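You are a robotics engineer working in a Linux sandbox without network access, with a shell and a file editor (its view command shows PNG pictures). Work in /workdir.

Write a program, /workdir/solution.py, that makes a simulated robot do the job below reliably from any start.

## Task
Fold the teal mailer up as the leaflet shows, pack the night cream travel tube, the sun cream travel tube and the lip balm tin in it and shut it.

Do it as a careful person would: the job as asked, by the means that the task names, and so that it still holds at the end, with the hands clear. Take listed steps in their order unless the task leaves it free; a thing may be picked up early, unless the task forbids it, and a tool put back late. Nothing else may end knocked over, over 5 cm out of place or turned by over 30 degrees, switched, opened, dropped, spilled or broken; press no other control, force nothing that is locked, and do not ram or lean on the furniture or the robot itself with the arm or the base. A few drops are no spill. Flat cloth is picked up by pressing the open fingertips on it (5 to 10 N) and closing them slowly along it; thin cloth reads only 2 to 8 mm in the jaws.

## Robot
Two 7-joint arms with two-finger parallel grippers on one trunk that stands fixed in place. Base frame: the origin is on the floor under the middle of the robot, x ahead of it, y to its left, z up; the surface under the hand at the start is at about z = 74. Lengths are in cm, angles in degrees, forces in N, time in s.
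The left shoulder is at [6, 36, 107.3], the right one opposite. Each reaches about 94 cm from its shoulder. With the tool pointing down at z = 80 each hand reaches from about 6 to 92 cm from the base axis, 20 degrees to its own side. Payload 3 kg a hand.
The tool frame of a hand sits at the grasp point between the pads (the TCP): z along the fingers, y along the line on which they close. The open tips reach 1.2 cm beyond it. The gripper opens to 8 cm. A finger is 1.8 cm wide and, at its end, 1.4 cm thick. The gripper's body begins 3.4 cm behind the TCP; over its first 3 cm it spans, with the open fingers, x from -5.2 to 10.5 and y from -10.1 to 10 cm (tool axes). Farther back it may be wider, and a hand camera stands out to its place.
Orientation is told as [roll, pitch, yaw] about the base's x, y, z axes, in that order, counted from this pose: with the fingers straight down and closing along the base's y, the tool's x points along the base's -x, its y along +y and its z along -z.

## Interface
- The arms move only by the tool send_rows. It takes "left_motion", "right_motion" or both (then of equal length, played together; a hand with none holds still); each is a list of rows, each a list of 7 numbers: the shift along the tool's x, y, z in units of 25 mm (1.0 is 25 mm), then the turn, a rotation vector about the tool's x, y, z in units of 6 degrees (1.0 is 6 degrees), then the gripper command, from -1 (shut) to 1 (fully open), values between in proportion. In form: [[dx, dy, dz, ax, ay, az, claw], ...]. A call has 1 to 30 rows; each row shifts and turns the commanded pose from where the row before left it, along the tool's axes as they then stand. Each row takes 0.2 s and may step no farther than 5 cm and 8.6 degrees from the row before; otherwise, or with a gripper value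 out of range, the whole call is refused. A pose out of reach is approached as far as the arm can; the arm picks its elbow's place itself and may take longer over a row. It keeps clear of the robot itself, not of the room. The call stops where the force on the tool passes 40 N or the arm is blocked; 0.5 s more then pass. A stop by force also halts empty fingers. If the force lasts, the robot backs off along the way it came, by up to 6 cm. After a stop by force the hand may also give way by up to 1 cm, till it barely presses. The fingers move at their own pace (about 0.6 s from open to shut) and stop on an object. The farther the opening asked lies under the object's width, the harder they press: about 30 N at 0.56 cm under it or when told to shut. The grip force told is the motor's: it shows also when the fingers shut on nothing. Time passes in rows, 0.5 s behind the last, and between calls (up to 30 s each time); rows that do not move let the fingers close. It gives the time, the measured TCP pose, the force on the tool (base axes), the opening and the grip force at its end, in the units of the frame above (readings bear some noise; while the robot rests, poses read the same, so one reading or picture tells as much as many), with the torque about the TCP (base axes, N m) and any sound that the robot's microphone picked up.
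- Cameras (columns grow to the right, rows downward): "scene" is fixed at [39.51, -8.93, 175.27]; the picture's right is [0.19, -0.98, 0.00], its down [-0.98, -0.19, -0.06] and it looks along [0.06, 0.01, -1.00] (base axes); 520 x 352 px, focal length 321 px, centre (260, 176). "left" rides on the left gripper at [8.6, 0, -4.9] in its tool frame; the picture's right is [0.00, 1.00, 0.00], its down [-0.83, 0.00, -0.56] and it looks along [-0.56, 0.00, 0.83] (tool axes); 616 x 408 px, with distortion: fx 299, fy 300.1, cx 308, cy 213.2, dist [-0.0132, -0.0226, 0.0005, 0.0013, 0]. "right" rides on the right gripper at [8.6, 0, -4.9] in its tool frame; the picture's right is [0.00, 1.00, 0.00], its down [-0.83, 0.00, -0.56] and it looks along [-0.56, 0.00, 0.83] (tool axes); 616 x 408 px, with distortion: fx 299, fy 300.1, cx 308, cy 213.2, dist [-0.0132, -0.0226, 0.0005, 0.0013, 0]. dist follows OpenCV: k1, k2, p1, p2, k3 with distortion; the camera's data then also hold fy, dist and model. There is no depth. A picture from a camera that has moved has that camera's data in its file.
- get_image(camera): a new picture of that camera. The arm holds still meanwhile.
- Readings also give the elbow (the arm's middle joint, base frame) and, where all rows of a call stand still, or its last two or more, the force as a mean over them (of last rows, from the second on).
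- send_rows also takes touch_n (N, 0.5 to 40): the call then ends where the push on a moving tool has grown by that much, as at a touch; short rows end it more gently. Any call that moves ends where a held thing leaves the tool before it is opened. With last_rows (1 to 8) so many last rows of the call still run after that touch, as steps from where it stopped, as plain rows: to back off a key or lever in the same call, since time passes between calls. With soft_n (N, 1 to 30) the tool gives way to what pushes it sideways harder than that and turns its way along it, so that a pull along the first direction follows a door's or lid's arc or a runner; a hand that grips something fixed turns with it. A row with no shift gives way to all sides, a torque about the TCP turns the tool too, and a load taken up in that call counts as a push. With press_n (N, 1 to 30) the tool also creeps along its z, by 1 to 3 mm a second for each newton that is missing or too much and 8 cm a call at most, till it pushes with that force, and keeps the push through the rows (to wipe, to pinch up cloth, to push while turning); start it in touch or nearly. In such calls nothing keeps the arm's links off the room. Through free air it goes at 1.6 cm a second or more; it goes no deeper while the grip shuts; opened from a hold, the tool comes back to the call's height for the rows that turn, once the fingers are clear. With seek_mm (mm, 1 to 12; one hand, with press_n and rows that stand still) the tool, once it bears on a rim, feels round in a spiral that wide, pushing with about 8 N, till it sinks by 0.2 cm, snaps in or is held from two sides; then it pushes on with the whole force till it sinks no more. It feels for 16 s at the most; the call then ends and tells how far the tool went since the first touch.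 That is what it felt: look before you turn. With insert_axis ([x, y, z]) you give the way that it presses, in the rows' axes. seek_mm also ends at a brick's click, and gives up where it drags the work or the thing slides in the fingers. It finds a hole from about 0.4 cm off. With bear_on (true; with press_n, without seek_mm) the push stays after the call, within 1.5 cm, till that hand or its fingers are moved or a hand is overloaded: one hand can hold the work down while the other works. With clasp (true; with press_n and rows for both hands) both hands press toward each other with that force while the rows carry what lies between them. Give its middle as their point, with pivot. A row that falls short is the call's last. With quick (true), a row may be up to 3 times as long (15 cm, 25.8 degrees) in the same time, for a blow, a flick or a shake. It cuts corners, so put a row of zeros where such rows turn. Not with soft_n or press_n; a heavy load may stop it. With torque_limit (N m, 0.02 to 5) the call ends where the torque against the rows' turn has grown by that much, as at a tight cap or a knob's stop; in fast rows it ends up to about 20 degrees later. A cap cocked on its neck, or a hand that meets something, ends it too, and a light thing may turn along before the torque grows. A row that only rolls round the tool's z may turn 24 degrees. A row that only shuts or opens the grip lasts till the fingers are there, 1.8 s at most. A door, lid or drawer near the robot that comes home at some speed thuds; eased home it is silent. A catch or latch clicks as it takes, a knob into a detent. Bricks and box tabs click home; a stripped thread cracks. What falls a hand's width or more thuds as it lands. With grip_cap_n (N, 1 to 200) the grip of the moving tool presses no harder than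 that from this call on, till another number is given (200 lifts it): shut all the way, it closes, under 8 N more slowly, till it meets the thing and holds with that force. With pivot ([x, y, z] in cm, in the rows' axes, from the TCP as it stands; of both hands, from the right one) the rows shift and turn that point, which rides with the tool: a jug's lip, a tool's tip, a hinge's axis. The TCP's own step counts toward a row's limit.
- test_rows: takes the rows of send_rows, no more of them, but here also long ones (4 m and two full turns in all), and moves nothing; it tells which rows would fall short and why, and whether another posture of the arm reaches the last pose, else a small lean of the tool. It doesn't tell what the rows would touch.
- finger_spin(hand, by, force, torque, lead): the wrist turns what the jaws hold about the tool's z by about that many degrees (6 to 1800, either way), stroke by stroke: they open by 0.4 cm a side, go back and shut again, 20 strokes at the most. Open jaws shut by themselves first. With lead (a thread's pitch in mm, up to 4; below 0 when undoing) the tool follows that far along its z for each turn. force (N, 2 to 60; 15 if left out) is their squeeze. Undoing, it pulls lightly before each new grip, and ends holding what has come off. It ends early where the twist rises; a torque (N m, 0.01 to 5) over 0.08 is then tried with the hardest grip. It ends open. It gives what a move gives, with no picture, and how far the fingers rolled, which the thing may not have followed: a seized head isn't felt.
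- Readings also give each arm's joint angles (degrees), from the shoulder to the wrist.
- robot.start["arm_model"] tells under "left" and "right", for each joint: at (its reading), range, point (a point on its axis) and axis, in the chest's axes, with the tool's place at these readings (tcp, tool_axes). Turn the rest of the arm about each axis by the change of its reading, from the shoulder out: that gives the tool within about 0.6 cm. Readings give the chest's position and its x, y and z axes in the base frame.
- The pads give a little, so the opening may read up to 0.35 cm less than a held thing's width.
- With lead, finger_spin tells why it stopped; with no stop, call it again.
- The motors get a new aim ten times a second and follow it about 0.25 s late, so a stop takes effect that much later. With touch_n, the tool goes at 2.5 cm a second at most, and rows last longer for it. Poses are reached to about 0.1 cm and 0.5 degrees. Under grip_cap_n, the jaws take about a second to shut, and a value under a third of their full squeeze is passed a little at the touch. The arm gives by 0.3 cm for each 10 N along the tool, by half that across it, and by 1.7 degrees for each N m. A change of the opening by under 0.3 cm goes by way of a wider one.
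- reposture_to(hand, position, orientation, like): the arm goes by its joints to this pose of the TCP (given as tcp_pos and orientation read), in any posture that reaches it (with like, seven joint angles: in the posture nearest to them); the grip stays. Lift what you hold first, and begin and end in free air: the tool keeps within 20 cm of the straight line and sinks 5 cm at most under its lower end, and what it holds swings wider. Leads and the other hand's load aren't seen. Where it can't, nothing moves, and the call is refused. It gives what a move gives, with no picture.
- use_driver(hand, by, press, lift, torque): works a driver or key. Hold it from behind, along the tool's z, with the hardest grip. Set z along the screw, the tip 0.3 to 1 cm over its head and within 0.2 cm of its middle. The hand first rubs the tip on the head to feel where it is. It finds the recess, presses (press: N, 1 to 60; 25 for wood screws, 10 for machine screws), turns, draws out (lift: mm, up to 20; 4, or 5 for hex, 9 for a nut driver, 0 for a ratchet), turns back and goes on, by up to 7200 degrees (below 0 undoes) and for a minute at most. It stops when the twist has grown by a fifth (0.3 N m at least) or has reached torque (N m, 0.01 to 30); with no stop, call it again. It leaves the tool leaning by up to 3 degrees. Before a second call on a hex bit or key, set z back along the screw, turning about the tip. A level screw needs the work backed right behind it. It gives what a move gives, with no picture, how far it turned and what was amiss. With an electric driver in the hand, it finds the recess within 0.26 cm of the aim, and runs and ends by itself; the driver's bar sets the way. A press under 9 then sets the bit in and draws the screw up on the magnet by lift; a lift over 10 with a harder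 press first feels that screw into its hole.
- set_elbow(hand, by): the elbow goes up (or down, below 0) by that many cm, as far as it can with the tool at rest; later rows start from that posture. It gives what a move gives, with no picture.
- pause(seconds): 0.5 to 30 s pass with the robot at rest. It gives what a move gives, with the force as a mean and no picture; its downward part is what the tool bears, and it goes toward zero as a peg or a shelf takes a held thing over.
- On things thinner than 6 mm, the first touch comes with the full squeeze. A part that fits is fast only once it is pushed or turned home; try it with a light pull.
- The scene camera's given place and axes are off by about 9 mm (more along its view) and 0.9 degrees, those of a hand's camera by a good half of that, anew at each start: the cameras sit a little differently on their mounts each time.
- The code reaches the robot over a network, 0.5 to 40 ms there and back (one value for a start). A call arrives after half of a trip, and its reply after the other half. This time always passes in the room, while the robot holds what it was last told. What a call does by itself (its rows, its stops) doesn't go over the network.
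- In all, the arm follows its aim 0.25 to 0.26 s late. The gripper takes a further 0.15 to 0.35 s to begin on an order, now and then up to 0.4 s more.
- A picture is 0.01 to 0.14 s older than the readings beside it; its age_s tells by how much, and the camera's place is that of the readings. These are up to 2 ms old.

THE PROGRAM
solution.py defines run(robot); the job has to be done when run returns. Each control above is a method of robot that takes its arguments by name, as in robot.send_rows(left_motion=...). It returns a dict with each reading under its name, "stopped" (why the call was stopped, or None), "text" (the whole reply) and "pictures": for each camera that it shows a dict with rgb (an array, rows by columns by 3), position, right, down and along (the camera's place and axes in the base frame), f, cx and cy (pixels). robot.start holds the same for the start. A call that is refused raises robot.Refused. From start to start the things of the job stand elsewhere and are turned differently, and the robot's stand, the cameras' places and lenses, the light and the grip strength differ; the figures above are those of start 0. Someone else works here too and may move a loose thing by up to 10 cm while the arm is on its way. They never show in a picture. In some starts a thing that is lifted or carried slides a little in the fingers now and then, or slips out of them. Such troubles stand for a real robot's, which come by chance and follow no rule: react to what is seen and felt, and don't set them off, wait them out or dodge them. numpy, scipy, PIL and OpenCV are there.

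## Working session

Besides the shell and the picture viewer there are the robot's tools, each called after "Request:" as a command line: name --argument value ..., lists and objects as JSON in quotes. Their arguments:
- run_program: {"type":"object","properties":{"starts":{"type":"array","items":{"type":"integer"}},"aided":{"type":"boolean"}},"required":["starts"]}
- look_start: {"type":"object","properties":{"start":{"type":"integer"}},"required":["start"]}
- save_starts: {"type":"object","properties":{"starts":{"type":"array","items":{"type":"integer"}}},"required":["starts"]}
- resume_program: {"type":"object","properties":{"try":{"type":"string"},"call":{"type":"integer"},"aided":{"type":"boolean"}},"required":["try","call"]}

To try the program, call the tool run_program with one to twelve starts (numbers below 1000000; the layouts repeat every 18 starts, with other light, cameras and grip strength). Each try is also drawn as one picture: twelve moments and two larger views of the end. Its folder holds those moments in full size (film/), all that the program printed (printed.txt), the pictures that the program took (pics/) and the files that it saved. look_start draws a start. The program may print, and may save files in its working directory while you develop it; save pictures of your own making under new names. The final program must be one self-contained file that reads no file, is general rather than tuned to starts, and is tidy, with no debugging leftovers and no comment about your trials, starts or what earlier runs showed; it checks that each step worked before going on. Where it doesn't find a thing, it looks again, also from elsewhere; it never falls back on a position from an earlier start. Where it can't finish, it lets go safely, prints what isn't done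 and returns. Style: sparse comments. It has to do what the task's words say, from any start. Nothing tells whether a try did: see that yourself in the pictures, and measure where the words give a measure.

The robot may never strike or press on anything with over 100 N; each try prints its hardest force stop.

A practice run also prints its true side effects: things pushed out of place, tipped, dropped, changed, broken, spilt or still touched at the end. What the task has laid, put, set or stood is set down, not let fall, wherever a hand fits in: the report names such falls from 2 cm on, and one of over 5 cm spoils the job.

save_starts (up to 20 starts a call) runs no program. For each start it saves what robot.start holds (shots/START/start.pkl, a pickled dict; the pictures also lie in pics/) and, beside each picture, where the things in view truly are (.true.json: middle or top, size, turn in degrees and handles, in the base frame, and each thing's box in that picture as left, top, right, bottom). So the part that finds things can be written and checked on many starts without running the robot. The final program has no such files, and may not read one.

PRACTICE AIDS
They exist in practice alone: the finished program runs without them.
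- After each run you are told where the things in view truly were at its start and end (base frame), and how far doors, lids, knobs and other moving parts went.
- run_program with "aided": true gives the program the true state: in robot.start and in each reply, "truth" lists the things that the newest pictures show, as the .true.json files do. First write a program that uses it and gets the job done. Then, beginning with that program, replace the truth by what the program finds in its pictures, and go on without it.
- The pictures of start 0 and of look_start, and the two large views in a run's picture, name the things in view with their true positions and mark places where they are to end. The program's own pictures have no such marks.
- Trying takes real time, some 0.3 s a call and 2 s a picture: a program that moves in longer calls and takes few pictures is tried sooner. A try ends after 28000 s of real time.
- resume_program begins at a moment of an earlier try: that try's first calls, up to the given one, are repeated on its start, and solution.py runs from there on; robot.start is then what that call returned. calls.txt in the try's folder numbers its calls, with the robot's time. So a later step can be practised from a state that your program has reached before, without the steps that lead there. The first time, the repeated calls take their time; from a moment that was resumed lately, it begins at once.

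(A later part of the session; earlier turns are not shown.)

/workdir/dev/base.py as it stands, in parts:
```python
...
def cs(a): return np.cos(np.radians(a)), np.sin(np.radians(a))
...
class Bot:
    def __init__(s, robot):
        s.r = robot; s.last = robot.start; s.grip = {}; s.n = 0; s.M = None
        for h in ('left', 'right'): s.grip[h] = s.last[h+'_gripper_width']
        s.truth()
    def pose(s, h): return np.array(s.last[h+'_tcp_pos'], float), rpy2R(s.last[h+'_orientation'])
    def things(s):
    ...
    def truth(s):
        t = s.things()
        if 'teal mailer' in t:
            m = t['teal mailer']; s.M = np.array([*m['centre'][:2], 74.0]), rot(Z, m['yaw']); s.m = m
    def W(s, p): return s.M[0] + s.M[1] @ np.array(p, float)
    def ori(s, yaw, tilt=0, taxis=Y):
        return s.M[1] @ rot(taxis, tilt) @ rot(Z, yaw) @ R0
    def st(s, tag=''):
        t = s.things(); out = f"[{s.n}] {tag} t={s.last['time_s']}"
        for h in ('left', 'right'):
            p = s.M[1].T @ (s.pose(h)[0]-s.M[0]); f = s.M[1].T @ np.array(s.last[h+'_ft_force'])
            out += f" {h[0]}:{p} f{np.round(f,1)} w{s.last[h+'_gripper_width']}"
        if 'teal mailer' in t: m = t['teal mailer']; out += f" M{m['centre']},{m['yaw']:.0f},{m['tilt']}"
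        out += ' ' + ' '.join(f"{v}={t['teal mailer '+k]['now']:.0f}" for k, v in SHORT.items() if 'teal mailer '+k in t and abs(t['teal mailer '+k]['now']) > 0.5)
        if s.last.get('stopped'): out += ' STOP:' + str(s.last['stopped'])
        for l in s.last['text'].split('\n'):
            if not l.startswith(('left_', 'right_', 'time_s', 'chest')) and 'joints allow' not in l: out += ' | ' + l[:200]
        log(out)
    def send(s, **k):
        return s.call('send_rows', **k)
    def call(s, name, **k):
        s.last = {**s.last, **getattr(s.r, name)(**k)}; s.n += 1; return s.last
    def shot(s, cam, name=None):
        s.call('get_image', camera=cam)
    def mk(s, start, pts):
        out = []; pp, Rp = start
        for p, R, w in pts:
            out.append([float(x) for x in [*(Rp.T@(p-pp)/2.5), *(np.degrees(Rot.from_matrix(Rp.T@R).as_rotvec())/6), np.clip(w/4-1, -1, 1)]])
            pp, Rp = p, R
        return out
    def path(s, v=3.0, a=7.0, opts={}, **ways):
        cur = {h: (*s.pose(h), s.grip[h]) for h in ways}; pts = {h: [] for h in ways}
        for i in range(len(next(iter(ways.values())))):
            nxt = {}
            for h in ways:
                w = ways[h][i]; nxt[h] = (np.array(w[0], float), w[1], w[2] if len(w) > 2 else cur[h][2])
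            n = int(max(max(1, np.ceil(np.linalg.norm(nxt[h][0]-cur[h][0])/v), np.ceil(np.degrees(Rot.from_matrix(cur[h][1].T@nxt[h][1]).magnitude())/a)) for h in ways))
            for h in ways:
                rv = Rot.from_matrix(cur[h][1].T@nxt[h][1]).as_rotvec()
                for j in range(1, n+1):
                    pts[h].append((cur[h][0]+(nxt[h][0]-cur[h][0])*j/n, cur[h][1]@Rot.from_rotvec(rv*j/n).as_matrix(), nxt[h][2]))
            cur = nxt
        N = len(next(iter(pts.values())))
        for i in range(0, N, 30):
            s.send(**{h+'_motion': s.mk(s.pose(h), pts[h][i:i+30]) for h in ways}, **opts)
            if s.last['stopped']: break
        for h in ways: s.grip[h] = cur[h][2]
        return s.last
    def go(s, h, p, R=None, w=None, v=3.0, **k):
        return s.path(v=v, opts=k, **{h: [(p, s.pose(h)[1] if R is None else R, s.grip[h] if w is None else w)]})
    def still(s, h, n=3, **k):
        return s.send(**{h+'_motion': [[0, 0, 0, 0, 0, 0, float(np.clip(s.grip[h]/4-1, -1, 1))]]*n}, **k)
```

Request:
run_program --starts '[1]' --aided true

```text
start 1: the program ran to its end; ended at 27 s after 29 calls; force stops 1, the hardest at 40 N; side effects: gift box is still touched; picture: runs/004_start1/film.png
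truly, at the start (base frame, cm): teal mailer middle [56.3, -0.6, 74.1], turned -65.0 degrees; night cream travel tube middle [54.1, 43.3, 74.8], turned -71.0 degrees; teal mailer inside top [56.7, -0.5, 74.3], turned -65.0 degrees; sun cream travel tube middle [52.2, -22.8, 74.8], turned -128.0 degrees; lip balm tin middle [74.7, -15.5, 74.9], turned -20.0 degrees; teal mailer right inner wall middle [64.1, -17.1, 74.1], turned to 0.0 degrees (shut 90.0, open 0.0); teal mailer right front ear middle [53.8, -14.6, 74.1], turned to -0.0 degrees (shut 90.0, open 0.0); teal mailer left inner wall middle [48.5, 15.8, 74.1], turned to 0.0 degrees (shut 90.0, open 0.0); teal mailer right wall top middle [62.8, -14.4, 74.1], turned to 0.0 degrees (shut 90.0, open 0.0); teal mailer right outer wall middle [61.5, -11.6, 74.1], turned to -0.0 degrees (shut 90.0, open 0.0); teal mailer left wall top middle [49.8, 13.1, 74.1], turned to 0.0 degrees (shut 90.0, open 0.0); teal mailer left outer wall middle [51.1, 10.3, 74.1], turned to -0.0 degrees (shut 90.0, open 0.0); teal mailer left back ear middle [58.9, 13.3, 74.1], turned to 0.0 degrees (shut 90.0, open 0.0); teal mailer right back ear middle [68.7, -7.4, 74.1], turned to 0.0 degrees (shut 90.0, open 0.0); teal mailer left front ear middle [43.9, 6.2, 74.1], turned to -0.0 degrees (shut 90.0, open 0.0); teal mailer front wall middle [48.8, -4.2, 74.1], turned to 0.0 degrees (shut 90.0, open 0.0)
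truly, at the end (base frame, cm): teal mailer middle [56.6, -0.7, 74.1], turned -64.0 degrees; night cream travel tube middle [54.1, 43.3, 74.8], turned -71.0 degrees; teal mailer inside top [57.0, -0.6, 74.3], turned -64.0 degrees; sun cream travel tube middle [52.2, -22.8, 74.8], turned -128.0 degrees; teal mailer left inner wall middle [48.8, 15.7, 74.2], turned to -0.0 degrees (shut 90.0, open 0.0); teal mailer left wall top middle [50.1, 13.0, 74.2], turned to 0.0 degrees (shut 90.0, open 0.0); teal mailer right outer wall middle [61.8, -11.7, 74.2], turned to 0.0 degrees (shut 90.0, open 0.0); teal mailer front wall middle [49.1, -4.3, 74.2], turned to 0.0 degrees (shut 90.0, open 0.0); teal mailer back wall middle [64.2, 2.9, 74.1], turned to -0.0 degrees (shut 90.0, open 0.0); teal mailer left outer wall middle [51.4, 10.2, 74.2], turned to 0.0 degrees (shut 90.0, open 0.0); teal mailer right front ear middle [54.1, -14.6, 74.2], turned to 0.0 degrees (shut 90.0, open 0.0); teal mailer right back ear middle [69.0, -7.5, 74.2], turned to 0.0 degrees (shut 90.0, open 0.0); teal mailer left front ear middle [44.2, 6.1, 74.2], turned to -0.0 degrees (shut 90.0, open 0.0); teal mailer left back ear middle [59.1, 13.2, 74.2], turned to 0.0 degrees (shut 90.0, open 0.0); teal mailer lid middle [71.6, 6.4, 74.1], turned to 0.0 degrees (shut 90.0, open 0.0); teal mailer right lid wing middle [76.1, -2.7, 74.2], turned to 0.0 degrees (shut 90.0, open 0.0)
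truly, parts that move: teal mailer right inner wall turns from 90 (shut) to 0 (open) degrees: 0 at the start, 0 to 0 on the way, -0 at the end; teal mailer right front ear turns from 90 (shut) to 0 (open) degrees: -0 at the start, -0 to -0 on the way, 0 at the end; teal mailer left inner wall turns from 90 (shut) to 0 (open) degrees: 0 at the start, 0 to 0 on the way, -0 at the end; teal mailer right wall top turns from 90 (shut) to 0 (open) degrees: 0 at the start, 0 to 0 on the way, -0 at the end; teal mailer right outer wall turns from 90 (shut) to 0 (open) degrees: -0 at the start, -0 to -0 on the way, 0 at the end; teal mailer left wall top turns from 90 (shut) to 0 (open) degrees: 0 at the start, 0 to 0 on the way, 0 at the end; teal mailer left outer wall turns from 90 (shut) to 0 (open) degrees: -0 at the start, -0 to -0 on the way, 0 at the end; teal mailer left back ear turns from 90 (shut) to 0 (open) degrees: 0 at the start, 0 to 0 on the way, 0 at the end
```

```bash
cd /workdir; dev/l; dev/m 3:
```

```text
/workdir/runs/004_start1/
[0]  t=0.0 l:[-26.89   3.4   32.95] f[-0.7 -0.6  0.5] w8.02 r:[21.95 -9.39 32.26] f[-0.7 -0.5  0.2] w8.0 M[56.3, -0.6, 74.1],-65,0 
[  0.   0. -65.] [  0.   0. 115.]
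[1] above t=4.0 l:[-24.45  -0.01  10.01] f[-0.4  0.8  1.1] w0.03 r:[ 4.06 -0.09 10.  ] f[-0.5 -0.1  0.1] w0.01 M[56.3, -0.6, 74.1],-65,0 
[6] touch card t=7.0 l:[-24.48   0.02  10.  ] f[ 0.3 -0.4  0.1] w0.03 r:[3.98 0.11 1.54] f[-0.2 -0.4  0.3] w0.01 M[56.3, -0.6, 74.1],-65,0  STOP:stopped in row 6 (right hand): the force on the tool changed by as much as was asked; the commanded pose now lies on the row's line, as far along as the tool got | stopped in row 6 (rig
[7] still t=8.2 l:[-24.48   0.02  10.  ] f[0.4 0.8 0.2] w0.03 r:[3.98 0.12 1.54] f[-0.4 -0.1 -0.2] w0.01 M[56.3, -0.6, 74.1],-65,0 
[8] press t=9.7 l:[-24.49  -0.01  10.02] f[ 0.1  0.2 -0.5] w0.03 r:[3.96 0.22 1.52] f[ 0.6 -4.1 12.5] w0.01 M[56.4, -0.6, 74.1],-65,0 
[10] touch table t=12.5 l:[-23.01   0.03   1.45] f[ 0.8 -0.2  1.7] w0.03 r:[4.01 0.24 1.54] f[1.1 1.1 0.1] w0.01 M[56.4, -0.6, 74.1],-65,0  STOP:stopped in row 6 (left hand): the force on the tool passed its limit at 40 N (the readings are from after the stop); the commanded pose is now the measured one | stops so far: 1, the ha
[13] x-22.40 t=14.3 l:[-22.41   0.07   1.32] f[ 0.6 -0.9 -0.1] w0.03 r:[3.97 0.22 1.53] f[-0.4 -0.1  0.6] w0.01 M[56.4, -0.6, 74.1],-64,0  | stops so far: 1, the hardest at 40 N
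[15] x-22.25 t=16.2 l:[-22.19  -0.02   1.53] f[0.1 0.7 0.6] w0.03 r:[3.98 0.22 1.53] f[ 0.9 -0.3  0.8] w0.01 M[56.5, -0.6, 74.1],-64,0  | stops so far: 1, the hardest at 40 N
[17] x-22.10 t=18.0 l:[-22.15   0.08   1.54] f[-0.3 -0.9 -0.5] w0.03 r:[3.97 0.22 1.53] f[-0.2  0.1  0.7] w0.01 M[56.5, -0.6, 74.1],-64,0  | stops so far: 1, the hardest at 40 N
[19] x-21.95 t=19.9 l:[-21.93  -0.07   1.5 ] f[0.4 0.4 0.3] w0.03 r:[3.97 0.22 1.53] f[ 0.  -0.1  0.1] w0.01 M[56.5, -0.6, 74.1],-64,0  | stops so far: 1, the hardest at 40 N
[21] x-21.80 t=21.7 l:[-21.79  -0.04   1.52] f[-0.2  0.8  0.6] w0.03 r:[3.97 0.22 1.53] f[0.3 0.6 0.8] w0.01 M[56.5, -0.6, 74.1],-64,0  | stops so far: 1, the hardest at 40 N
[23] x-21.65 t=23.6 l:[-21.69  -0.02   1.51] f[ 0.3 -0.4 -0.1] w0.03 r:[3.97 0.22 1.53] f[0.3 0.5 0.8] w0.01 M[56.5, -0.6, 74.1],-64,0  | stops so far: 1, the hardest at 40 N
[25] x-21.50 t=25.4 l:[-21.45   0.05   1.52] f[-0.6 -0.7  0. ] w0.03 r:[3.97 0.22 1.53] f[ 0.6 -0.8  0.3] w0.01 M[56.6, -0.7, 74.1],-65,0  | stops so far: 1, the hardest at 40 N
[27] x-21.35 t=27.2 l:[-21.37  -0.06   1.62] f[-1.1 -0.3  0. ] w0.03 r:[3.96 0.23 1.53] f[-0.2 -1.   0.2] w0.01 M[56.6, -0.7, 74.1],-64,0  | stops so far: 1, the hardest at 40 N
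[29]  t=27.2 l:[-21.37  -0.06   1.62] f[-1.1 -0.3  0. ] w0.03 r:[3.96 0.23 1.53] f[-0.2 -1.   0.2] w0.01 M[56.6, -0.7, 74.1],-64,0  | taken
```

View /workdir/pics/m.png

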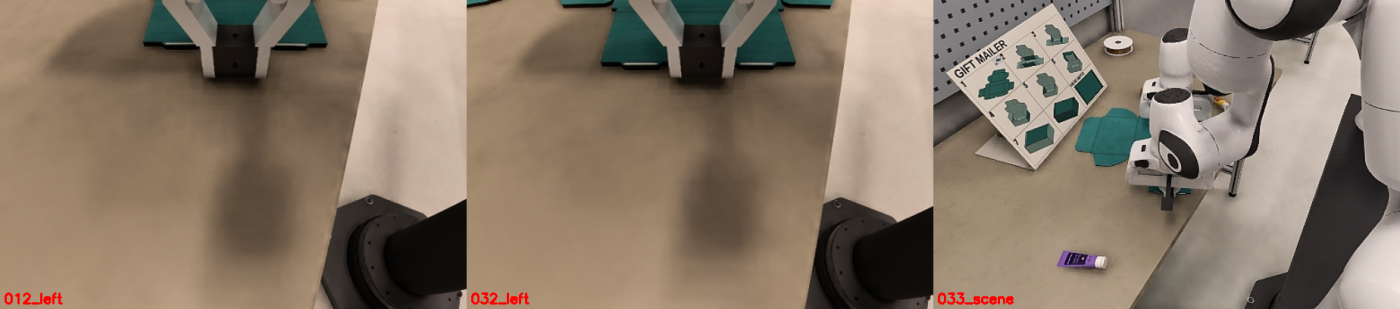

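```bash
cd /workdir; python3 - <<'EOF'
s=open('dev/base.py').read()
s=s.replace("        s.truth()\n    def pose","        s.truth(); s.cmd = {h: s.pose(h) for h in ('left', 'right')}\n    def pose")
s=s.replace("cur = {h: (*s.pose(h), s.grip[h])","cur = {h: (*s.cmd[h], s.grip[h])")
s=s.replace("""s.mk(s.pose(h), pts[h][i:i+30]) for h in ways}, **opts)
""","""s.mk(s.cmd[h], pts[h][i:i+30]) for h in ways}, **opts)
            for h in ways:
                s.cmd[h] = pts[h][i:i+30][-1][:2]
                if s.last['stopped'] or 'press_n' in opts or 'soft_n' in opts or 'out of reach' in s.last['text']: s.cmd[h] = s.pose(h)
""")
s=s.replace("s.pose(h)[1] if R is None","s.cmd[h][1] if R is None")
s=s.replace("""        return s.send(**{h+'_motion': [[0, 0, 0, 0, 0, 0, float(np.clip(s.grip[h]/4-1, -1, 1))]]*n}, **k)""","""        s.send(**{h+'_motion': [[0, 0, 0, 0, 0, 0, float(np.clip(s.grip[h]/4-1, -1, 1))]]*n}, **k)
        if k: s.cmd[h] = s.pose(h)""")
s=s.replace("and 'joints allow' not in l: out += ' | ' + l[:200]","and 'joints allow' not in l and not l.startswith(('stopped','taken','stops so')): out += ' | ' + l[:400]")
open('dev/base.py','w').write(s)
EOF
cat > dev/t.py <<'EOF'
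def run(robot):
    b = Bot(robot); b.st()
    RL, RR = b.ori(0), b.ori(180)
    b.path(left=[(b.W([-24.5,0,10]),RL,0),(b.W([-23,0,2]),RL,0)], right=[(b.W([4,0,10]),RR,0),(b.W([4,0,2]),RR,0)]); b.st('above')
    b.still('right', 8, press_n=12, bear_on=True); b.st('press')
    b.go('left', b.W([-23,0,1.6]),RL); b.st('low')
    b.go('left', b.W([-23,0,1.0]),RL, v=0.03, touch_n=3); b.st('touch table')
    z0 = b.pose('left')[0][2]-74
    b.go('left', b.W([-22.2,0,z0+0.08]),RL); b.st('x')
    for x in np.arange(-22.0,-21.5,0.1):
        b.go('left', b.W([x,0,z0+0.08]),RL); b.st('x%.2f'%x)
    b.shot('left')
    for z in [0.1,0.2,0.4,0.8,1.2,1.6]:
        b.go('left', b.W([x+z*z/23,0,z0+0.08+z]),RL); b.st('z%.2f'%z)
    b.shot('left'); b.shot('scene'); b.st()
EOF
cat dev/base.py dev/t.py > solution.py
```

```text
(no output)
```

Request:
run_program --starts '[1]' --aided true

```text
start 1: the program ran to its end; ended at 20 s after 19 calls; force stops 0; side effects: gift box is still touched; gift box left inner is still touched; picture: runs/005_start1/film.png
truly, at the start (base frame, cm): teal mailer middle [56.3, -0.6, 74.1], turned -65.0 degrees; night cream travel tube middle [54.1, 43.3, 74.8], turned -71.0 degrees; teal mailer inside top [56.7, -0.5, 74.3], turned -65.0 degrees; sun cream travel tube middle [52.2, -22.8, 74.8], turned -128.0 degrees; lip balm tin middle [74.7, -15.5, 74.9], turned -20.0 degrees; teal mailer right inner wall middle [64.1, -17.1, 74.1], turned to 0.0 degrees (shut 90.0, open 0.0); teal mailer right front ear middle [53.8, -14.6, 74.1], turned to -0.0 degrees (shut 90.0, open 0.0); teal mailer left inner wall middle [48.5, 15.8, 74.1], turned to 0.0 degrees (shut 90.0, open 0.0); teal mailer right wall top middle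 [62.8, -14.4, 74.1], turned to 0.0 degrees (shut 90.0, open 0.0); teal mailer right outer wall middle [61.5, -11.6, 74.1], turned to -0.0 degrees (shut 90.0, open 0.0); teal mailer left wall top middle [49.8, 13.1, 74.1], turned to 0.0 degrees (shut 90.0, open 0.0); teal mailer left outer wall middle [51.1, 10.3, 74.1], turned to -0.0 degrees (shut 90.0, open 0.0); teal mailer left back ear middle [58.9, 13.3, 74.1], turned to 0.0 degrees (shut 90.0, open 0.0); teal mailer right back ear middle [68.7, -7.4, 74.1], turned to 0.0 degrees (shut 90.0, open 0.0); teal mailer left front ear middle [43.9, 6.2, 74.1], turned to -0.0 degrees (shut 90.0, open 0.0); teal mailer front wall middle [48.8, -4.2, 74.1], turned to 0.0 degrees (shut 90.0, open 0.0)
truly, at the end (base frame, cm): teal mailer middle [56.4, -0.6, 74.1], turned -65.0 degrees; night cream travel tube middle [54.1, 43.3, 74.8], turned -71.0 degrees; teal mailer inside top [56.7, -0.4, 74.3], turned -65.0 degrees; sun cream travel tube middle [52.2, -22.8, 74.8], turned -128.0 degrees; lip balm tin middle [74.7, -15.5, 74.9], turned -20.0 degrees; teal mailer left inner wall middle [48.6, 15.8, 75.2], turned to 2.8 degrees (shut 90.0, open 0.0); teal mailer left wall top middle [49.9, 13.1, 74.6], turned to 3.2 degrees (shut 90.0, open 0.0); teal mailer right outer wall middle [61.5, -11.5, 74.1], turned to 0.0 degrees (shut 90.0, open 0.0); teal mailer front wall middle [48.8, -4.2, 74.2], turned to 0.0 degrees (shut 90.0, open 0.0); teal mailer back wall middle [64.0, 3.0, 74.1], turned to 0.0 degrees (shut 90.0, open 0.0); teal mailer left outer wall middle [51.2, 10.3, 74.4], turned to 4.6 degrees (shut 90.0, open 0.0); teal mailer right front ear middle [53.8, -14.5, 74.2], turned to 0.0 degrees (shut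 90.0, open 0.0); teal mailer right back ear middle [68.7, -7.4, 74.2], turned to 0.0 degrees (shut 90.0, open 0.0); teal mailer left back ear middle [58.9, 13.3, 74.2], turned to 0.0 degrees (shut 90.0, open 0.0); teal mailer left front ear middle [44.0, 6.2, 74.2], turned to 0.0 degrees (shut 90.0, open 0.0); teal mailer lid middle [71.4, 6.5, 74.2], turned to -0.0 degrees (shut 90.0, open 0.0)
truly, parts that move: teal mailer right inner wall turns from 90 (shut) to 0 (open) degrees: 0 at the start, 0 to 0 on the way, -0 at the end; teal mailer right front ear turns from 90 (shut) to 0 (open) degrees: -0 at the start, -0 to -0 on the way, 0 at the end; teal mailer left inner wall turns from 90 (shut) to 0 (open) degrees: 0 at the start, 0 to 2.8 on the way, 2.8 at the end; teal mailer right wall top turns from 90 (shut) to 0 (open) degrees: 0 at the start, 0 to 0 on the way, -0 at the end; teal mailer right outer wall turns from 90 (shut) to 0 (open) degrees: -0 at the start, -0 to -0 on the way, 0 at the end; teal mailer left wall top turns from 90 (shut) to 0 (open) degrees: 0 at the start, 0 to 3.2 on the way, 3.2 at the end; teal mailer left outer wall turns from 90 (shut) to 0 (open) degrees: -0 at the start, -0 to 4.6 on the way, 4.6 at the end; teal mailer left back ear turns from 90 (shut) to 0 (open) degrees: 0 at the start, 0 to 0 on the way, 0 at the end
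```

```bash
cd /workdir; dev/l 700; dev/m
```

```text
/workdir/runs/005_start1/
[0]  t=0.0 l:[-26.89   3.4   32.95] f[-0.7 -0.6  0.5] w8.02 r:[21.95 -9.39 32.26] f[-0.7 -0.5  0.2] w8.0 M[56.3, -0.6, 74.1],-65,0 
[1] above t=4.7 l:[-22.95   0.02   1.88] f[-0.4  1.1  0.6] w0.03 r:[ 4.07 -0.1   2.  ] f[-0.3 -0.2 -0.5] w0.01 M[56.3, -0.6, 74.1],-65,0 
[2] press t=6.8 l:[-22.99  -0.02   1.92] f[-0.   0.2 -0.4] w0.03 r:[ 4.06 -0.07  1.51] f[ 1.7 -2.2 12. ] w0.01 M[56.3, -0.6, 74.1],-65,0 
[3] low t=7.6 l:[-22.99   0.07   1.64] f[0.9 0.5 0. ] w0.03 r:[ 4.06 -0.07  1.5 ] f[ 1.3 -2.8 13. ] w0.01 M[56.3, -0.6, 74.1],-65,0 
[4] touch table t=11.4 l:[-22.96  -0.02   1.25] f[ 0.5 -0.5 -0.3] w0.03 r:[ 4.06 -0.07  1.51] f[ 1.3 -2.2 12.4] w0.01 M[56.3, -0.6, 74.1],-65,0  STOP:stopped in row 16 (left hand): the force on the tool changed by as much as was asked; the commanded pose now lies on the row's line, as far along as the tool got
[5] x t=12.1 l:[-22.2    0.02   1.24] f[ 0.1  0.2 -0.5] w0.03 r:[ 4.05 -0.07  1.51] f[ 1.  -2.6 12.8] w0.01 M[56.3, -0.6, 74.1],-65,0 
[6] x-22.00 t=12.8 l:[-22.01   0.02   1.27] f[ 0.1  0.3 -0.6] w0.03 r:[ 4.05 -0.07  1.51] f[ 1.9 -2.3 12.7] w0.01 M[56.3, -0.6, 74.1],-65,0 
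[7] x-21.90 t=13.5 l:[-21.81   0.04   1.37] f[ 0.8 -0.2 -0.4] w0.03 r:[ 4.05 -0.07  1.5 ] f[ 0.7 -2.8 12.2] w0.01 M[56.3, -0.6, 74.1],-65,0 
[8] x-21.80 t=14.3 l:[-21.73   0.11   1.4 ] f[-0.3 -0.2  0.7] w0.03 r:[ 4.05 -0.06  1.51] f[ 1.7 -2.7 13.9] w0.01 M[56.3, -0.6, 74.1],-65,0 
[9] x-21.70 t=15.0 l:[-21.74   0.11   1.39] f[ 0.5 -0.2  0.3] w0.03 r:[ 4.05 -0.06  1.51] f[ 1.4 -3.5 12.5] w0.01 M[56.3, -0.6, 74.1],-65,0 
[10] x-21.60 t=15.7 l:[-21.66   0.03   1.35] f[-2.3 -0.6  0.8] w0.03 r:[ 4.05 -0.06  1.51] f[ 1.2 -3.4 13. ] w0.01 M[56.3, -0.6, 74.1],-65,0 
[12] z0.10 t=16.4 l:[-21.66   0.03   1.43] f[-3.7 -0.9 -0.2] w0.03 r:[ 4.05 -0.06  1.51] f[ 1.7 -2.5 13.5] w0.01 M[56.3, -0.6, 74.1],-65,0 lo=1
[13] z0.20 t=17.2 l:[-21.67   0.1    1.6 ] f[-0.5 -0.1 -0.1] w0.03 r:[ 4.06 -0.05  1.51] f[ 0.3 -0.7  9.6] w0.01 M[56.4, -0.6, 74.1],-65,0 lo=1
[14] z0.40 t=17.9 l:[-21.67   0.11   1.69] f[-2.5  0.8 -0.2] w0.03 r:[ 4.06 -0.05  1.51] f[ 0.6 -2.8 11.9] w0.01 M[56.4, -0.6, 74.1],-65,0 lo=1
[15] z0.80 t=18.6 l:[-21.61   0.03   2.03] f[-2.2  1.1 -0.9] w0.03 r:[ 4.06 -0.05  1.51] f[ 1.2 -3.1 12.8] w0.01 M[56.4, -0.6, 74.1],-65,0 lo=2 lt=1 li=1
[16] z1.20 t=19.3 l:[-21.58   0.     2.5 ] f[-2.2  0.2  0.8] w0.03 r:[ 4.06 -0.05  1.51] f[ 1.3 -2.2 10.7] w0.01 M[56.4, -0.6, 74.1],-65,0 lo=4 lt=2 li=2
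[17] z1.60 t=20.0 l:[-21.52  -0.01   2.92] f[-1.3  1.2 -0.3] w0.03 r:[ 4.06 -0.05  1.51] f[ 1.3 -1.4 10. ] w0.01 M[56.4, -0.6, 74.1],-65,0 lo=5 lt=3 li=3
[19]  t=20.0 l:[-21.52  -0.01   2.92] f[-1.3  1.2 -0.3] w0.03 r:[ 4.06 -0.05  1.51] f[ 1.3 -1.4 10. ] w0.01 M[56.4, -0.6, 74.1],-65,0 lo=5 lt=3 li=3
```

View /workdir/pics/m.png

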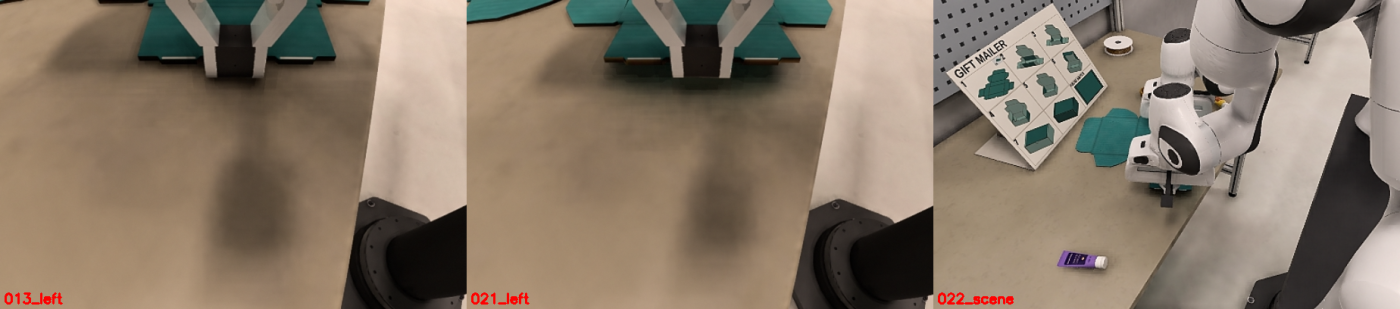

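```bash
cd /workdir; cat > dev/t.py <<'EOF'
def run(robot):
    b = Bot(robot); b.st()
    RL, RR = b.ori(0), b.ori(180)
    b.path(left=[(b.W([-7.5,-13.5,10]),RL,0),(b.W([-7.5,-13.5,2]),RL,0)], right=[(b.W([7.5,0,10]),RR,0),(b.W([7.5,0,2]),RR,0)]); b.st('above')
    b.still('right', 8, press_n=12, bear_on=True); b.st('press')
    b.go('left', b.W([-7.5,-13.3,1.35]),RL,v=0.3); b.st('low')
    b.go('left', b.W([-7.5,-11.8,1.35]),RL, v=0.06, touch_n=2.5); b.st('touch edge')
    y0 = (b.M[1].T@(b.pose('left')[0]-b.M[0]))[1]
    b.shot('left')
    L=5.45
    def P(a,e=0.1): c,s=cs(a); return b.W([-7.5,y0+e+L*(1-c),1.35+L*s])
    b.go('left',P(0))
    b.path(v=0.3,left=[(P(a),RL) for a in (5,10,15,20,25,30)]); b.shot('left'); b.st('30')
    b.path(v=0.3,left=[(P(a),RL) for a in (35,40,45)]); b.shot('left'); b.st('45')
    b.go('left',P(45)+b.M[1]@[0,-3,0]); b.st('released')
    for k,ang in enumerate((60,90,110,130,150)):
        c,s=cs(ang); zt=2.0 if ang<100 else 3.5 if ang<135 else 2.5
        b.path(v=1,left=[(b.W([-7.5,-13.5,4]),RL),(b.W([-7.5,-13.5,1.4]),RL),(b.W([-7.5,-11,1.4]),RL),(b.W([-7.5,-9.5,zt+1.2]),RL),(b.W([-7.5,-5.65-1.4-0.15/s-(zt-.15)*c/s,zt+1.2]),RL)])
        b.shot('left'); b.st('at %d'%ang)
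        b.go('left',b.W([-7.5,-13.5,zt+1.2]),RL,v=1); b.st('released')
        b.call('pause',seconds=5); b.st('5 s')
    b.shot('left'); b.shot('scene'); b.st()
EOF
cat dev/base.py dev/t.py > solution.py
```

```text
(no output)
```

Request:
run_program --starts '[1]' --aided true

```text
start 1: the program ran to its end; ended at 74 s after 33 calls; force stops 0; side effects: gift box is still touched; picture: runs/006_start1/film.png
truly, at the start (base frame, cm): teal mailer middle [56.3, -0.6, 74.1], turned -65.0 degrees; night cream travel tube middle [54.1, 43.3, 74.8], turned -71.0 degrees; teal mailer inside top [56.7, -0.5, 74.3], turned -65.0 degrees; sun cream travel tube middle [52.2, -22.8, 74.8], turned -128.0 degrees; lip balm tin middle [74.7, -15.5, 74.9], turned -20.0 degrees; teal mailer right inner wall middle [64.1, -17.1, 74.1], turned to 0.0 degrees (shut 90.0, open 0.0); teal mailer right front ear middle [53.8, -14.6, 74.1], turned to -0.0 degrees (shut 90.0, open 0.0); teal mailer left inner wall middle [48.5, 15.8, 74.1], turned to 0.0 degrees (shut 90.0, open 0.0); teal mailer right wall top middle [62.8, -14.4, 74.1], turned to 0.0 degrees (shut 90.0, open 0.0); teal mailer right outer wall middle [61.5, -11.6, 74.1], turned to -0.0 degrees (shut 90.0, open 0.0); teal mailer left wall top middle [49.8, 13.1, 74.1], turned to 0.0 degrees (shut 90.0, open 0.0); teal mailer left outer wall middle [51.1, 10.3, 74.1], turned to -0.0 degrees (shut 90.0, open 0.0); teal mailer left back ear middle [58.9, 13.3, 74.1], turned to 0.0 degrees (shut 90.0, open 0.0); teal mailer right back ear middle [68.7, -7.4, 74.1], turned to 0.0 degrees (shut 90.0, open 0.0); teal mailer left front ear middle [43.9, 6.2, 74.1], turned to -0.0 degrees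 (shut 90.0, open 0.0); teal mailer front wall middle [48.8, -4.2, 74.1], turned to 0.0 degrees (shut 90.0, open 0.0)
truly, at the end (base frame, cm): teal mailer middle [57.6, -0.4, 74.1], turned -72.0 degrees; night cream travel tube middle [54.1, 43.3, 74.8], turned -71.0 degrees; teal mailer inside top [58.0, -0.3, 74.3], turned -72.0 degrees; teal mailer right outer wall middle [61.4, -11.9, 74.2], turned to 0.2 degrees (shut 90.0, open 0.0); teal mailer right wall top middle [62.4, -14.9, 74.2], turned to -0.0 degrees (shut 90.0, open 0.0); teal mailer right front ear middle [53.4, -13.9, 74.2], turned to 0.0 degrees (shut 90.0, open 0.0); teal mailer right back ear middle [69.1, -8.7, 74.2], turned to 0.2 degrees (shut 90.0, open 0.0); teal mailer left front ear middle [46.2, 7.8, 74.2], turned to 0.0 degrees (shut 90.0, open 0.0); teal mailer front wall middle [49.7, -3.1, 74.2], turned to 0.0 degrees (shut 90.0, open 0.0); teal mailer right inner wall middle [63.4, -17.7, 74.2], turned to -0.0 degrees (shut 90.0, open 0.0); teal mailer back wall middle [65.6, 2.2, 74.2], turned to 0.0 degrees (shut 90.0, open 0.0); teal mailer left outer wall middle [53.8, 11.0, 74.2], turned to 0.0 degrees (shut 90.0, open 0.0); teal mailer right lid wing middle [76.7, -4.8, 74.2], turned to 0.1 degrees (shut 90.0, open 0.0); teal mailer lid middle [73.4, 4.8, 74.2], turned to -0.0 degrees (shut 90.0, open 0.0); teal mailer left wall top middle [52.8, 14.0, 74.2], turned to -0.0 degrees (shut 90.0, open 0.0); teal mailer left inner wall middle [51.9, 16.8, 74.2], turned to -0.0 degrees (shut 90.0, open 0.0)
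truly, parts that move: teal mailer right inner wall turns from 90 (shut) to 0 (open) degrees: 0 at the start, 0 to 0 on the way, -0 at the end; teal mailer right front ear turns from 90 (shut) to 0 (open) degrees: -0 at the start, -0 to -0 on the way, 0 at the end; teal mailer left inner wall turns from 90 (shut) to 0 (open) degrees: 0 at the start, 0 to 0 on the way, -0 at the end; teal mailer right wall top turns from 90 (shut) to 0 (open) degrees: 0 at the start, 0 to 0 on the way, -0 at the end; teal mailer right outer wall turns from 90 (shut) to 0 (open) degrees: -0 at the start, -0 to 0.3 on the way, 0.2 at the end; teal mailer left wall top turns from 90 (shut) to 0 (open) degrees: 0 at the start, 0 to 0 on the way, -0 at the end; teal mailer left outer wall turns from 90 (shut) to 0 (open) degrees: -0 at the start, -0 to -0 on the way, 0 at the end; teal mailer left back ear turns from 90 (shut) to 0 (open) degrees: 0 at the start, 0 to 0 on the way, 0 at the end
```

```bash
cd /workdir; dev/l 500; dev/m
```

```text
/workdir/runs/006_start1/
[0]  t=0.0 l:[-26.89   3.4   32.95] f[-0.7 -0.6  0.5] w8.02 r:[21.95 -9.39 32.26] f[-0.7 -0.5  0.2] w8.0 M[56.3, -0.6, 74.1],-65,0 
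[1] above t=4.6 l:[ -7.41 -13.54   2.01] f[-0.5  0.7  0.9] w0.03 r:[ 7.57 -0.07  2.11] f[-0.6 -0.3  0.3] w0.01 M[56.3, -0.6, 74.1],-65,0 
[2] press t=6.7 l:[ -7.46 -13.5    1.94] f[0.1 0.2 0. ] w0.03 r:[ 7.62 -0.01  1.5 ] f[ 0.8 -2.3 11.3] w0.01 M[56.4, -0.6, 74.1],-65,0 
[3] low t=7.8 l:[ -7.4  -13.27   1.33] f[1.6 0.  0.7] w0.03 r:[ 7.62 -0.01  1.5 ] f[ 0.5 -2.2 10.4] w0.01 M[56.4, -0.6, 74.1],-65,0 
[4] touch edge t=11.5 l:[ -7.44 -12.46   1.36] f[ 0.5 -0.3 -0.4] w0.03 r:[7.61 0.   1.5 ] f[-0.6 -2.6  9.8] w0.01 M[56.4, -0.6, 74.1],-65,0  STOP:stopped in row 16 (left hand): the force on the tool changed by as much as was asked; the commanded pose now lies on the row's line, as far along as the tool got
[8] 30 t=15.1 l:[ -7.57 -11.69   4.07] f[ 0.6 -0.4 -0.1] w0.03 r:[7.62 0.03 1.5 ] f[-1.1 -3.  12.5] w0.01 M[56.4, -0.6, 74.1],-65,0 F=1
[10] 45 t=16.9 l:[ -7.57 -10.81   5.19] f[ 0.1 -0.  -0.3] w0.03 r:[7.62 0.03 1.5 ] f[-0.6 -3.  11.9] w0.01 M[56.4, -0.6, 74.1],-65,0 F=1
[11] released t=17.8 l:[ -7.55 -13.79   5.22] f[ 0.   0.3 -0.1] w0.03 r:[7.62 0.03 1.5 ] f[ 0.6 -2.6 10.7] w0.01 M[56.4, -0.6, 74.1],-65,0 F=1
[13] at 60 t=21.0 l:[-7.58 -8.42  3.18] f[ 0.5 -0.2  0. ] w0.03 r:[7.76 0.17 1.53] f[ 2.9  2.3 10.8] w0.01 M[57.7, -0.5, 74.1],-72,0 
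[14] released t=22.7 l:[ -7.57 -13.58   3.22] f[-0.  -0.1  0.1] w0.03 r:[7.75 0.16 1.53] f[ 3.3  2.6 11.8] w0.01 M[57.7, -0.5, 74.1],-72,0 
[15] 5 s t=28.2 l:[ -7.57 -13.58   3.21] f[-0.9  0.3  0.9] w0.03 r:[7.74 0.15 1.53] f[ 2.6  2.  11.6] w0.01 M[57.6, -0.5, 74.1],-72,0 
[17] at 90 t=31.3 l:[-7.49 -7.35  3.21] f[ 0.8 -0.2 -0.2] w0.03 r:[7.73 0.15 1.53] f[ 2.5  1.3 11.9] w0.01 M[57.6, -0.5, 74.1],-72,0 
[18] released t=33.3 l:[ -7.49 -13.56   3.19] f[0.2 0.1 0.6] w0.03 r:[7.72 0.14 1.53] f[ 2.7  1.2 10.2] w0.01 M[57.6, -0.5, 74.1],-72,0 
[19] 5 s t=38.8 l:[ -7.48 -13.56   3.19] f[ 0.2 -0.5  0.5] w0.03 r:[7.71 0.13 1.52] f[ 2.5  0.3 12.3] w0.01 M[57.6, -0.5, 74.1],-72,0 
[21] at 110 t=42.3 l:[-7.63 -6.16  4.73] f[ 0.2 -0.1 -0.1] w0.03 r:[7.71 0.13 1.53] f[ 2.9 -0.6 12. ] w0.01 M[57.6, -0.5, 74.1],-72,0 
[22] released t=44.5 l:[ -7.55 -13.68   4.75] f[0.2 0.6 0.1] w0.03 r:[7.71 0.13 1.53] f[ 2.6 -0.  10.8] w0.01 M[57.6, -0.5, 74.1],-72,0 
[23] 5 s t=50.0 l:[ -7.55 -13.68   4.74] f[ 0.   0.1 -0.6] w0.03 r:[7.7  0.14 1.53] f[ 1.4  0.4 11.9] w0.01 M[57.6, -0.5, 74.1],-72,0 
[25] at 130 t=53.9 l:[-7.47 -4.66  4.73] f[ 0.5  0.2 -0.2] w0.03 r:[7.7  0.14 1.53] f[ 1.6 -1.2 11.8] w0.01 M[57.6, -0.5, 74.1],-72,0 
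[26] released t=56.4 l:[ -7.47 -13.63   4.72] f[ 0.2 -0.6 -0.8] w0.03 r:[7.7  0.14 1.53] f[ 1.5  0.8 12.1] w0.01 M[57.6, -0.5, 74.1],-72,0 
[27] 5 s t=61.9 l:[ -7.46 -13.67   4.71] f[-0.4  0.2  0.2] w0.03 r:[7.69 0.14 1.53] f[ 1.1 -0.2 11.5] w0.01 M[57.6, -0.5, 74.1],-72,0 
[29] at 150 t=65.9 l:[-7.66 -3.56  3.63] f[ 0.1 -0.3  0.2] w0.03 r:[7.69 0.14 1.53] f[ 1.8 -0.2 12.6] w0.01 M[57.6, -0.4, 74.1],-72,0 
[30] released t=68.6 l:[ -7.57 -13.72   3.82] f[ 0.3  0.2 -0.3] w0.03 r:[7.69 0.14 1.53] f[ 1.5  0.2 11.7] w0.01 M[57.6, -0.4, 74.1],-72,0 
[31] 5 s t=74.1 l:[ -7.58 -13.71   3.8 ] f[0.1 1.1 0.2] w0.03 r:[7.68 0.12 1.53] f[ 0.4 -0.1 12.1] w0.01 M[57.6, -0.4, 74.1],-72,0 
[33]  t=74.1 l:[ -7.58 -13.71   3.8 ] f[0.1 1.1 0.2] w0.03 r:[7.68 0.12 1.53] f[ 0.4 -0.1 12.1] w0.01 M[57.6, -0.4, 74.1],-72,0 
```

View /workdir/pics/m.png

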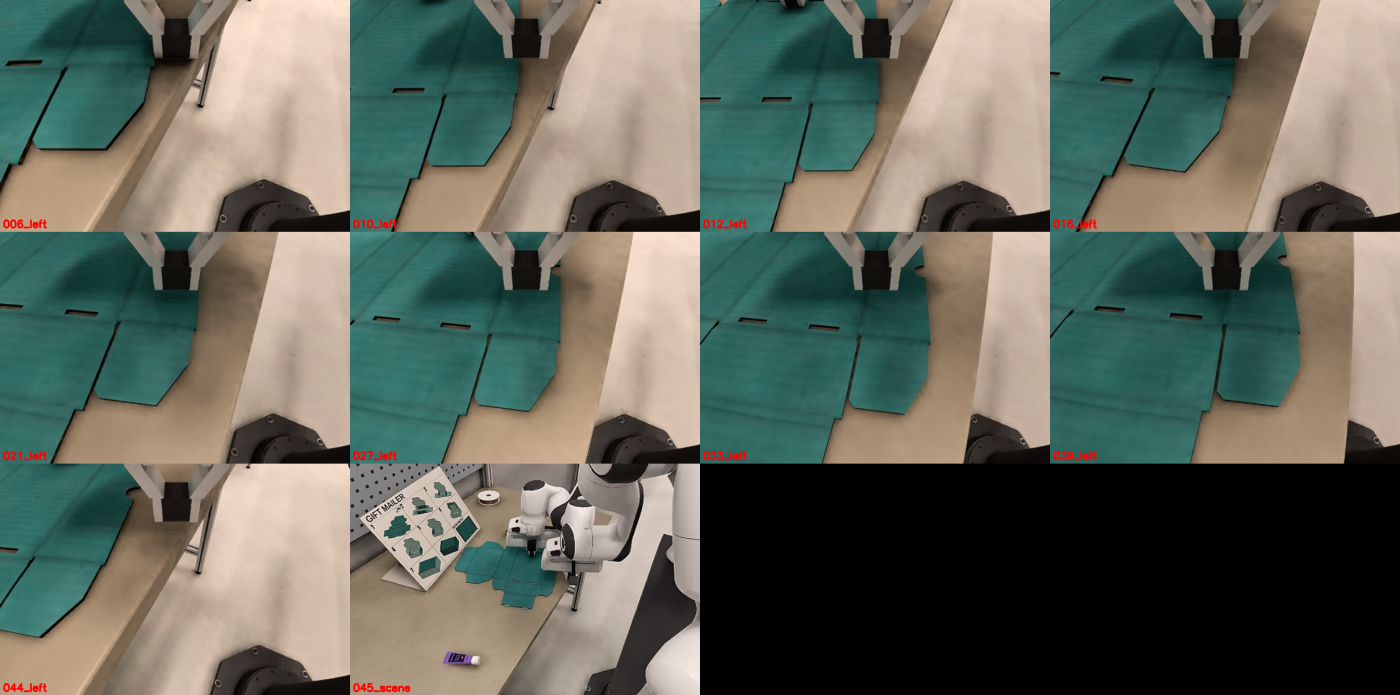

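```bash
cd /workdir; cat > dev/t.py <<'EOF'
def run(robot):
    b = Bot(robot); b.st()
    RL, RR = b.ori(-90), b.ori(90)
    b.path(right=[(b.W([0,-13.5,10]),RR,4),(b.W([0,-13.5,2]),RR,4)], left=[(b.W([0,3.5,10]),RL,7),(b.W([0,3.5,2]),RL,7)]); b.st('above')
    b.still('left', 8, press_n=15, bear_on=True); b.st('press')
    h='right'; R=RR
    b.go(h, b.W([0,-12.6,1.35]),v=0.3); b.st('low')
    b.go(h, b.W([0,-11.3,1.35]), v=0.06, touch_n=3); b.st('touch edge')
    y0 = (b.M[1].T@(b.pose(h)[0]-b.M[0]))[1]
    L=5.45
    def P(a,e=0.15): c,s=cs(a); return b.W([0,y0+e+L*(1-c),1.35+L*s])
    b.go(h,P(0)); b.st('0')
    b.path(v=0.3,right=[(P(a),R) for a in (5,10,15,20,25,30)]); b.shot(h); b.st('30')
    b.path(v=0.3,right=[(P(a),R) for a in (35,40,45)]); b.st('45')
    b.path(v=0.3,right=[(P(a),R) for a in (50,55,60)]); b.shot(h); b.st('60')
    b.go(h,P(60)+b.M[1]@[0,-4,0]); b.st('released')
    for k,ang in enumerate((75,90,110,130,150)):
        c,s=cs(ang); zt=2.0 if ang<100 else 3.5 if ang<135 else 2.5
        b.path(v=1,right=[(b.W([0,-13,4]),R),(b.W([0,-13,1.5]),R),(b.W([0,-10,1.5]),R),(b.W([0,-8.5,zt+1.2]),R),(b.W([0,-5.65-0.9-0.15/s-(zt-.15)*c/s,zt+1.2]),R)])
        b.shot(h); b.st('at %d'%ang)
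        b.go(h,b.W([0,-13,zt+1.2]),v=1); b.st('released')
        b.call('pause',seconds=5); b.st('5 s')
    b.shot(h); b.shot('scene'); b.st()
EOF
cat dev/base.py dev/t.py > solution.py
```

```text
(no output)
```

Request:
run_program --starts '[12]' --aided true

```text
start 12: the program ran to its end; ended at 73 s after 33 calls; force stops 1, the hardest at 40 N; side effects: none; picture: runs/007_start12/film.png
truly, at the start (base frame, cm): teal mailer middle [55.5, -6.1, 74.1], turned -40.0 degrees; night cream travel tube middle [56.7, 30.5, 74.8], turned -50.0 degrees; teal mailer inside top [55.8, -5.8, 74.3], turned -40.0 degrees; sun cream travel tube middle [59.4, -28.4, 74.8], turned -99.0 degrees; lip balm tin middle [58.0, -37.9, 74.9], turned -2.0 degrees; teal mailer left back ear middle [52.1, 7.6, 74.1], turned to 0.0 degrees (shut 90.0, open 0.0); teal mailer left lid wing middle [58.5, 13.2, 74.1], turned to 0.0 degrees (shut 90.0, open 0.0); teal mailer left inner wall middle [41.6, 5.6, 74.1], turned to 0.0 degrees (shut 90.0, open 0.0); teal mailer left wall top middle [43.9, 3.7, 74.1], turned to 0.0 degrees (shut 90.0, open 0.0); teal mailer right front ear middle [58.9, -19.9, 74.1], turned to -0.0 degrees (shut 90.0, open 0.0); teal mailer left outer wall middle [46.3, 1.7, 74.1], turned to -0.0 degrees (shut 90.0, open 0.0); teal mailer back wall middle [60.9, 0.3, 74.1], turned to -0.0 degrees (shut 90.0, open 0.0); teal mailer lid middle [66.3, 6.6, 74.1], turned to -0.0 degrees (shut 90.0, open 0.0); teal mailer left front ear middle [41.4, -5.0, 74.1], turned to -0.0 degrees (shut 90.0, open 0.0); teal mailer front wall middle [50.1, -12.5, 74.1], turned to 0.0 degrees (shut 90.0, open 0.0); teal mailer tuck flap middle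 [71.3, 12.6, 74.1], turned to -0.0 degrees (shut 90.0, open 0.0)
truly, at the end (base frame, cm): teal mailer middle [56.8, -4.9, 74.1], turned -40.0 degrees; night cream travel tube middle [56.7, 30.5, 74.8], turned -50.0 degrees; teal mailer inside top [57.1, -4.6, 74.3], turned -40.0 degrees; sun cream travel tube middle [59.4, -28.4, 74.8], turned -99.0 degrees; teal mailer back wall middle [62.2, 1.6, 74.1], turned to -0.0 degrees (shut 90.0, open 0.0); teal mailer front wall middle [51.5, -11.3, 74.2], turned to 0.0 degrees (shut 90.0, open 0.0); teal mailer left outer wall middle [47.5, 2.8, 74.2], turned to 0.1 degrees (shut 90.0, open 0.0); teal mailer right outer wall middle [66.1, -12.7, 74.2], turned to 0.0 degrees (shut 90.0, open 0.0); teal mailer left back ear middle [53.3, 8.8, 74.2], turned to 0.0 degrees (shut 90.0, open 0.0); teal mailer right back ear middle [70.9, -5.9, 74.2], turned to 0.1 degrees (shut 90.0, open 0.0); teal mailer left front ear middle [42.7, -3.9, 74.2], turned to 0.0 degrees (shut 90.0, open 0.0); teal mailer right front ear middle [60.3, -18.6, 74.2], turned to 0.0 degrees (shut 90.0, open 0.0); teal mailer lid middle [67.5, 7.9, 74.1], turned to 0.0 degrees (shut 90.0, open 0.0); teal mailer left wall top middle [45.2, 4.8, 74.2], turned to -0.0 degrees (shut 90.0, open 0.0); teal mailer right wall top middle [68.5, -14.6, 74.2], turned to 0.0 degrees (shut 90.0, open 0.0); teal mailer left lid wing middle [59.7, 14.5, 74.2], turned to 0.0 degrees (shut 90.0, open 0.0)
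truly, parts that move: teal mailer left back ear turns from 90 (shut) to 0 (open) degrees: 0 at the start, 0 to 0 on the way, 0 at the end; teal mailer left lid wing turns from 90 (shut) to 0 (open) degrees: 0 at the start, 0 to 0 on the way, 0 at the end; teal mailer left inner wall turns from 90 (shut) to 0 (open) degrees: 0 at the start, 0 to 0 on the way, 0 at the end; teal mailer left wall top turns from 90 (shut) to 0 (open) degrees: 0 at the start, 0 to 0 on the way, -0 at the end; teal mailer right front ear turns from 90 (shut) to 0 (open) degrees: -0 at the start, -0 to -0 on the way, 0 at the end; teal mailer left outer wall turns from 90 (shut) to 0 (open) degrees: -0 at the start, -0 to 0.2 on the way, 0.1 at the end; teal mailer back wall turns from 90 (shut) to 0 (open) degrees: -0 at the start, -0 to -0 on the way, -0 at the end; teal mailer lid turns from 90 (shut) to 0 (open) degrees: -0 at the start, -0.1 to -0 on the way, 0 at the end
```

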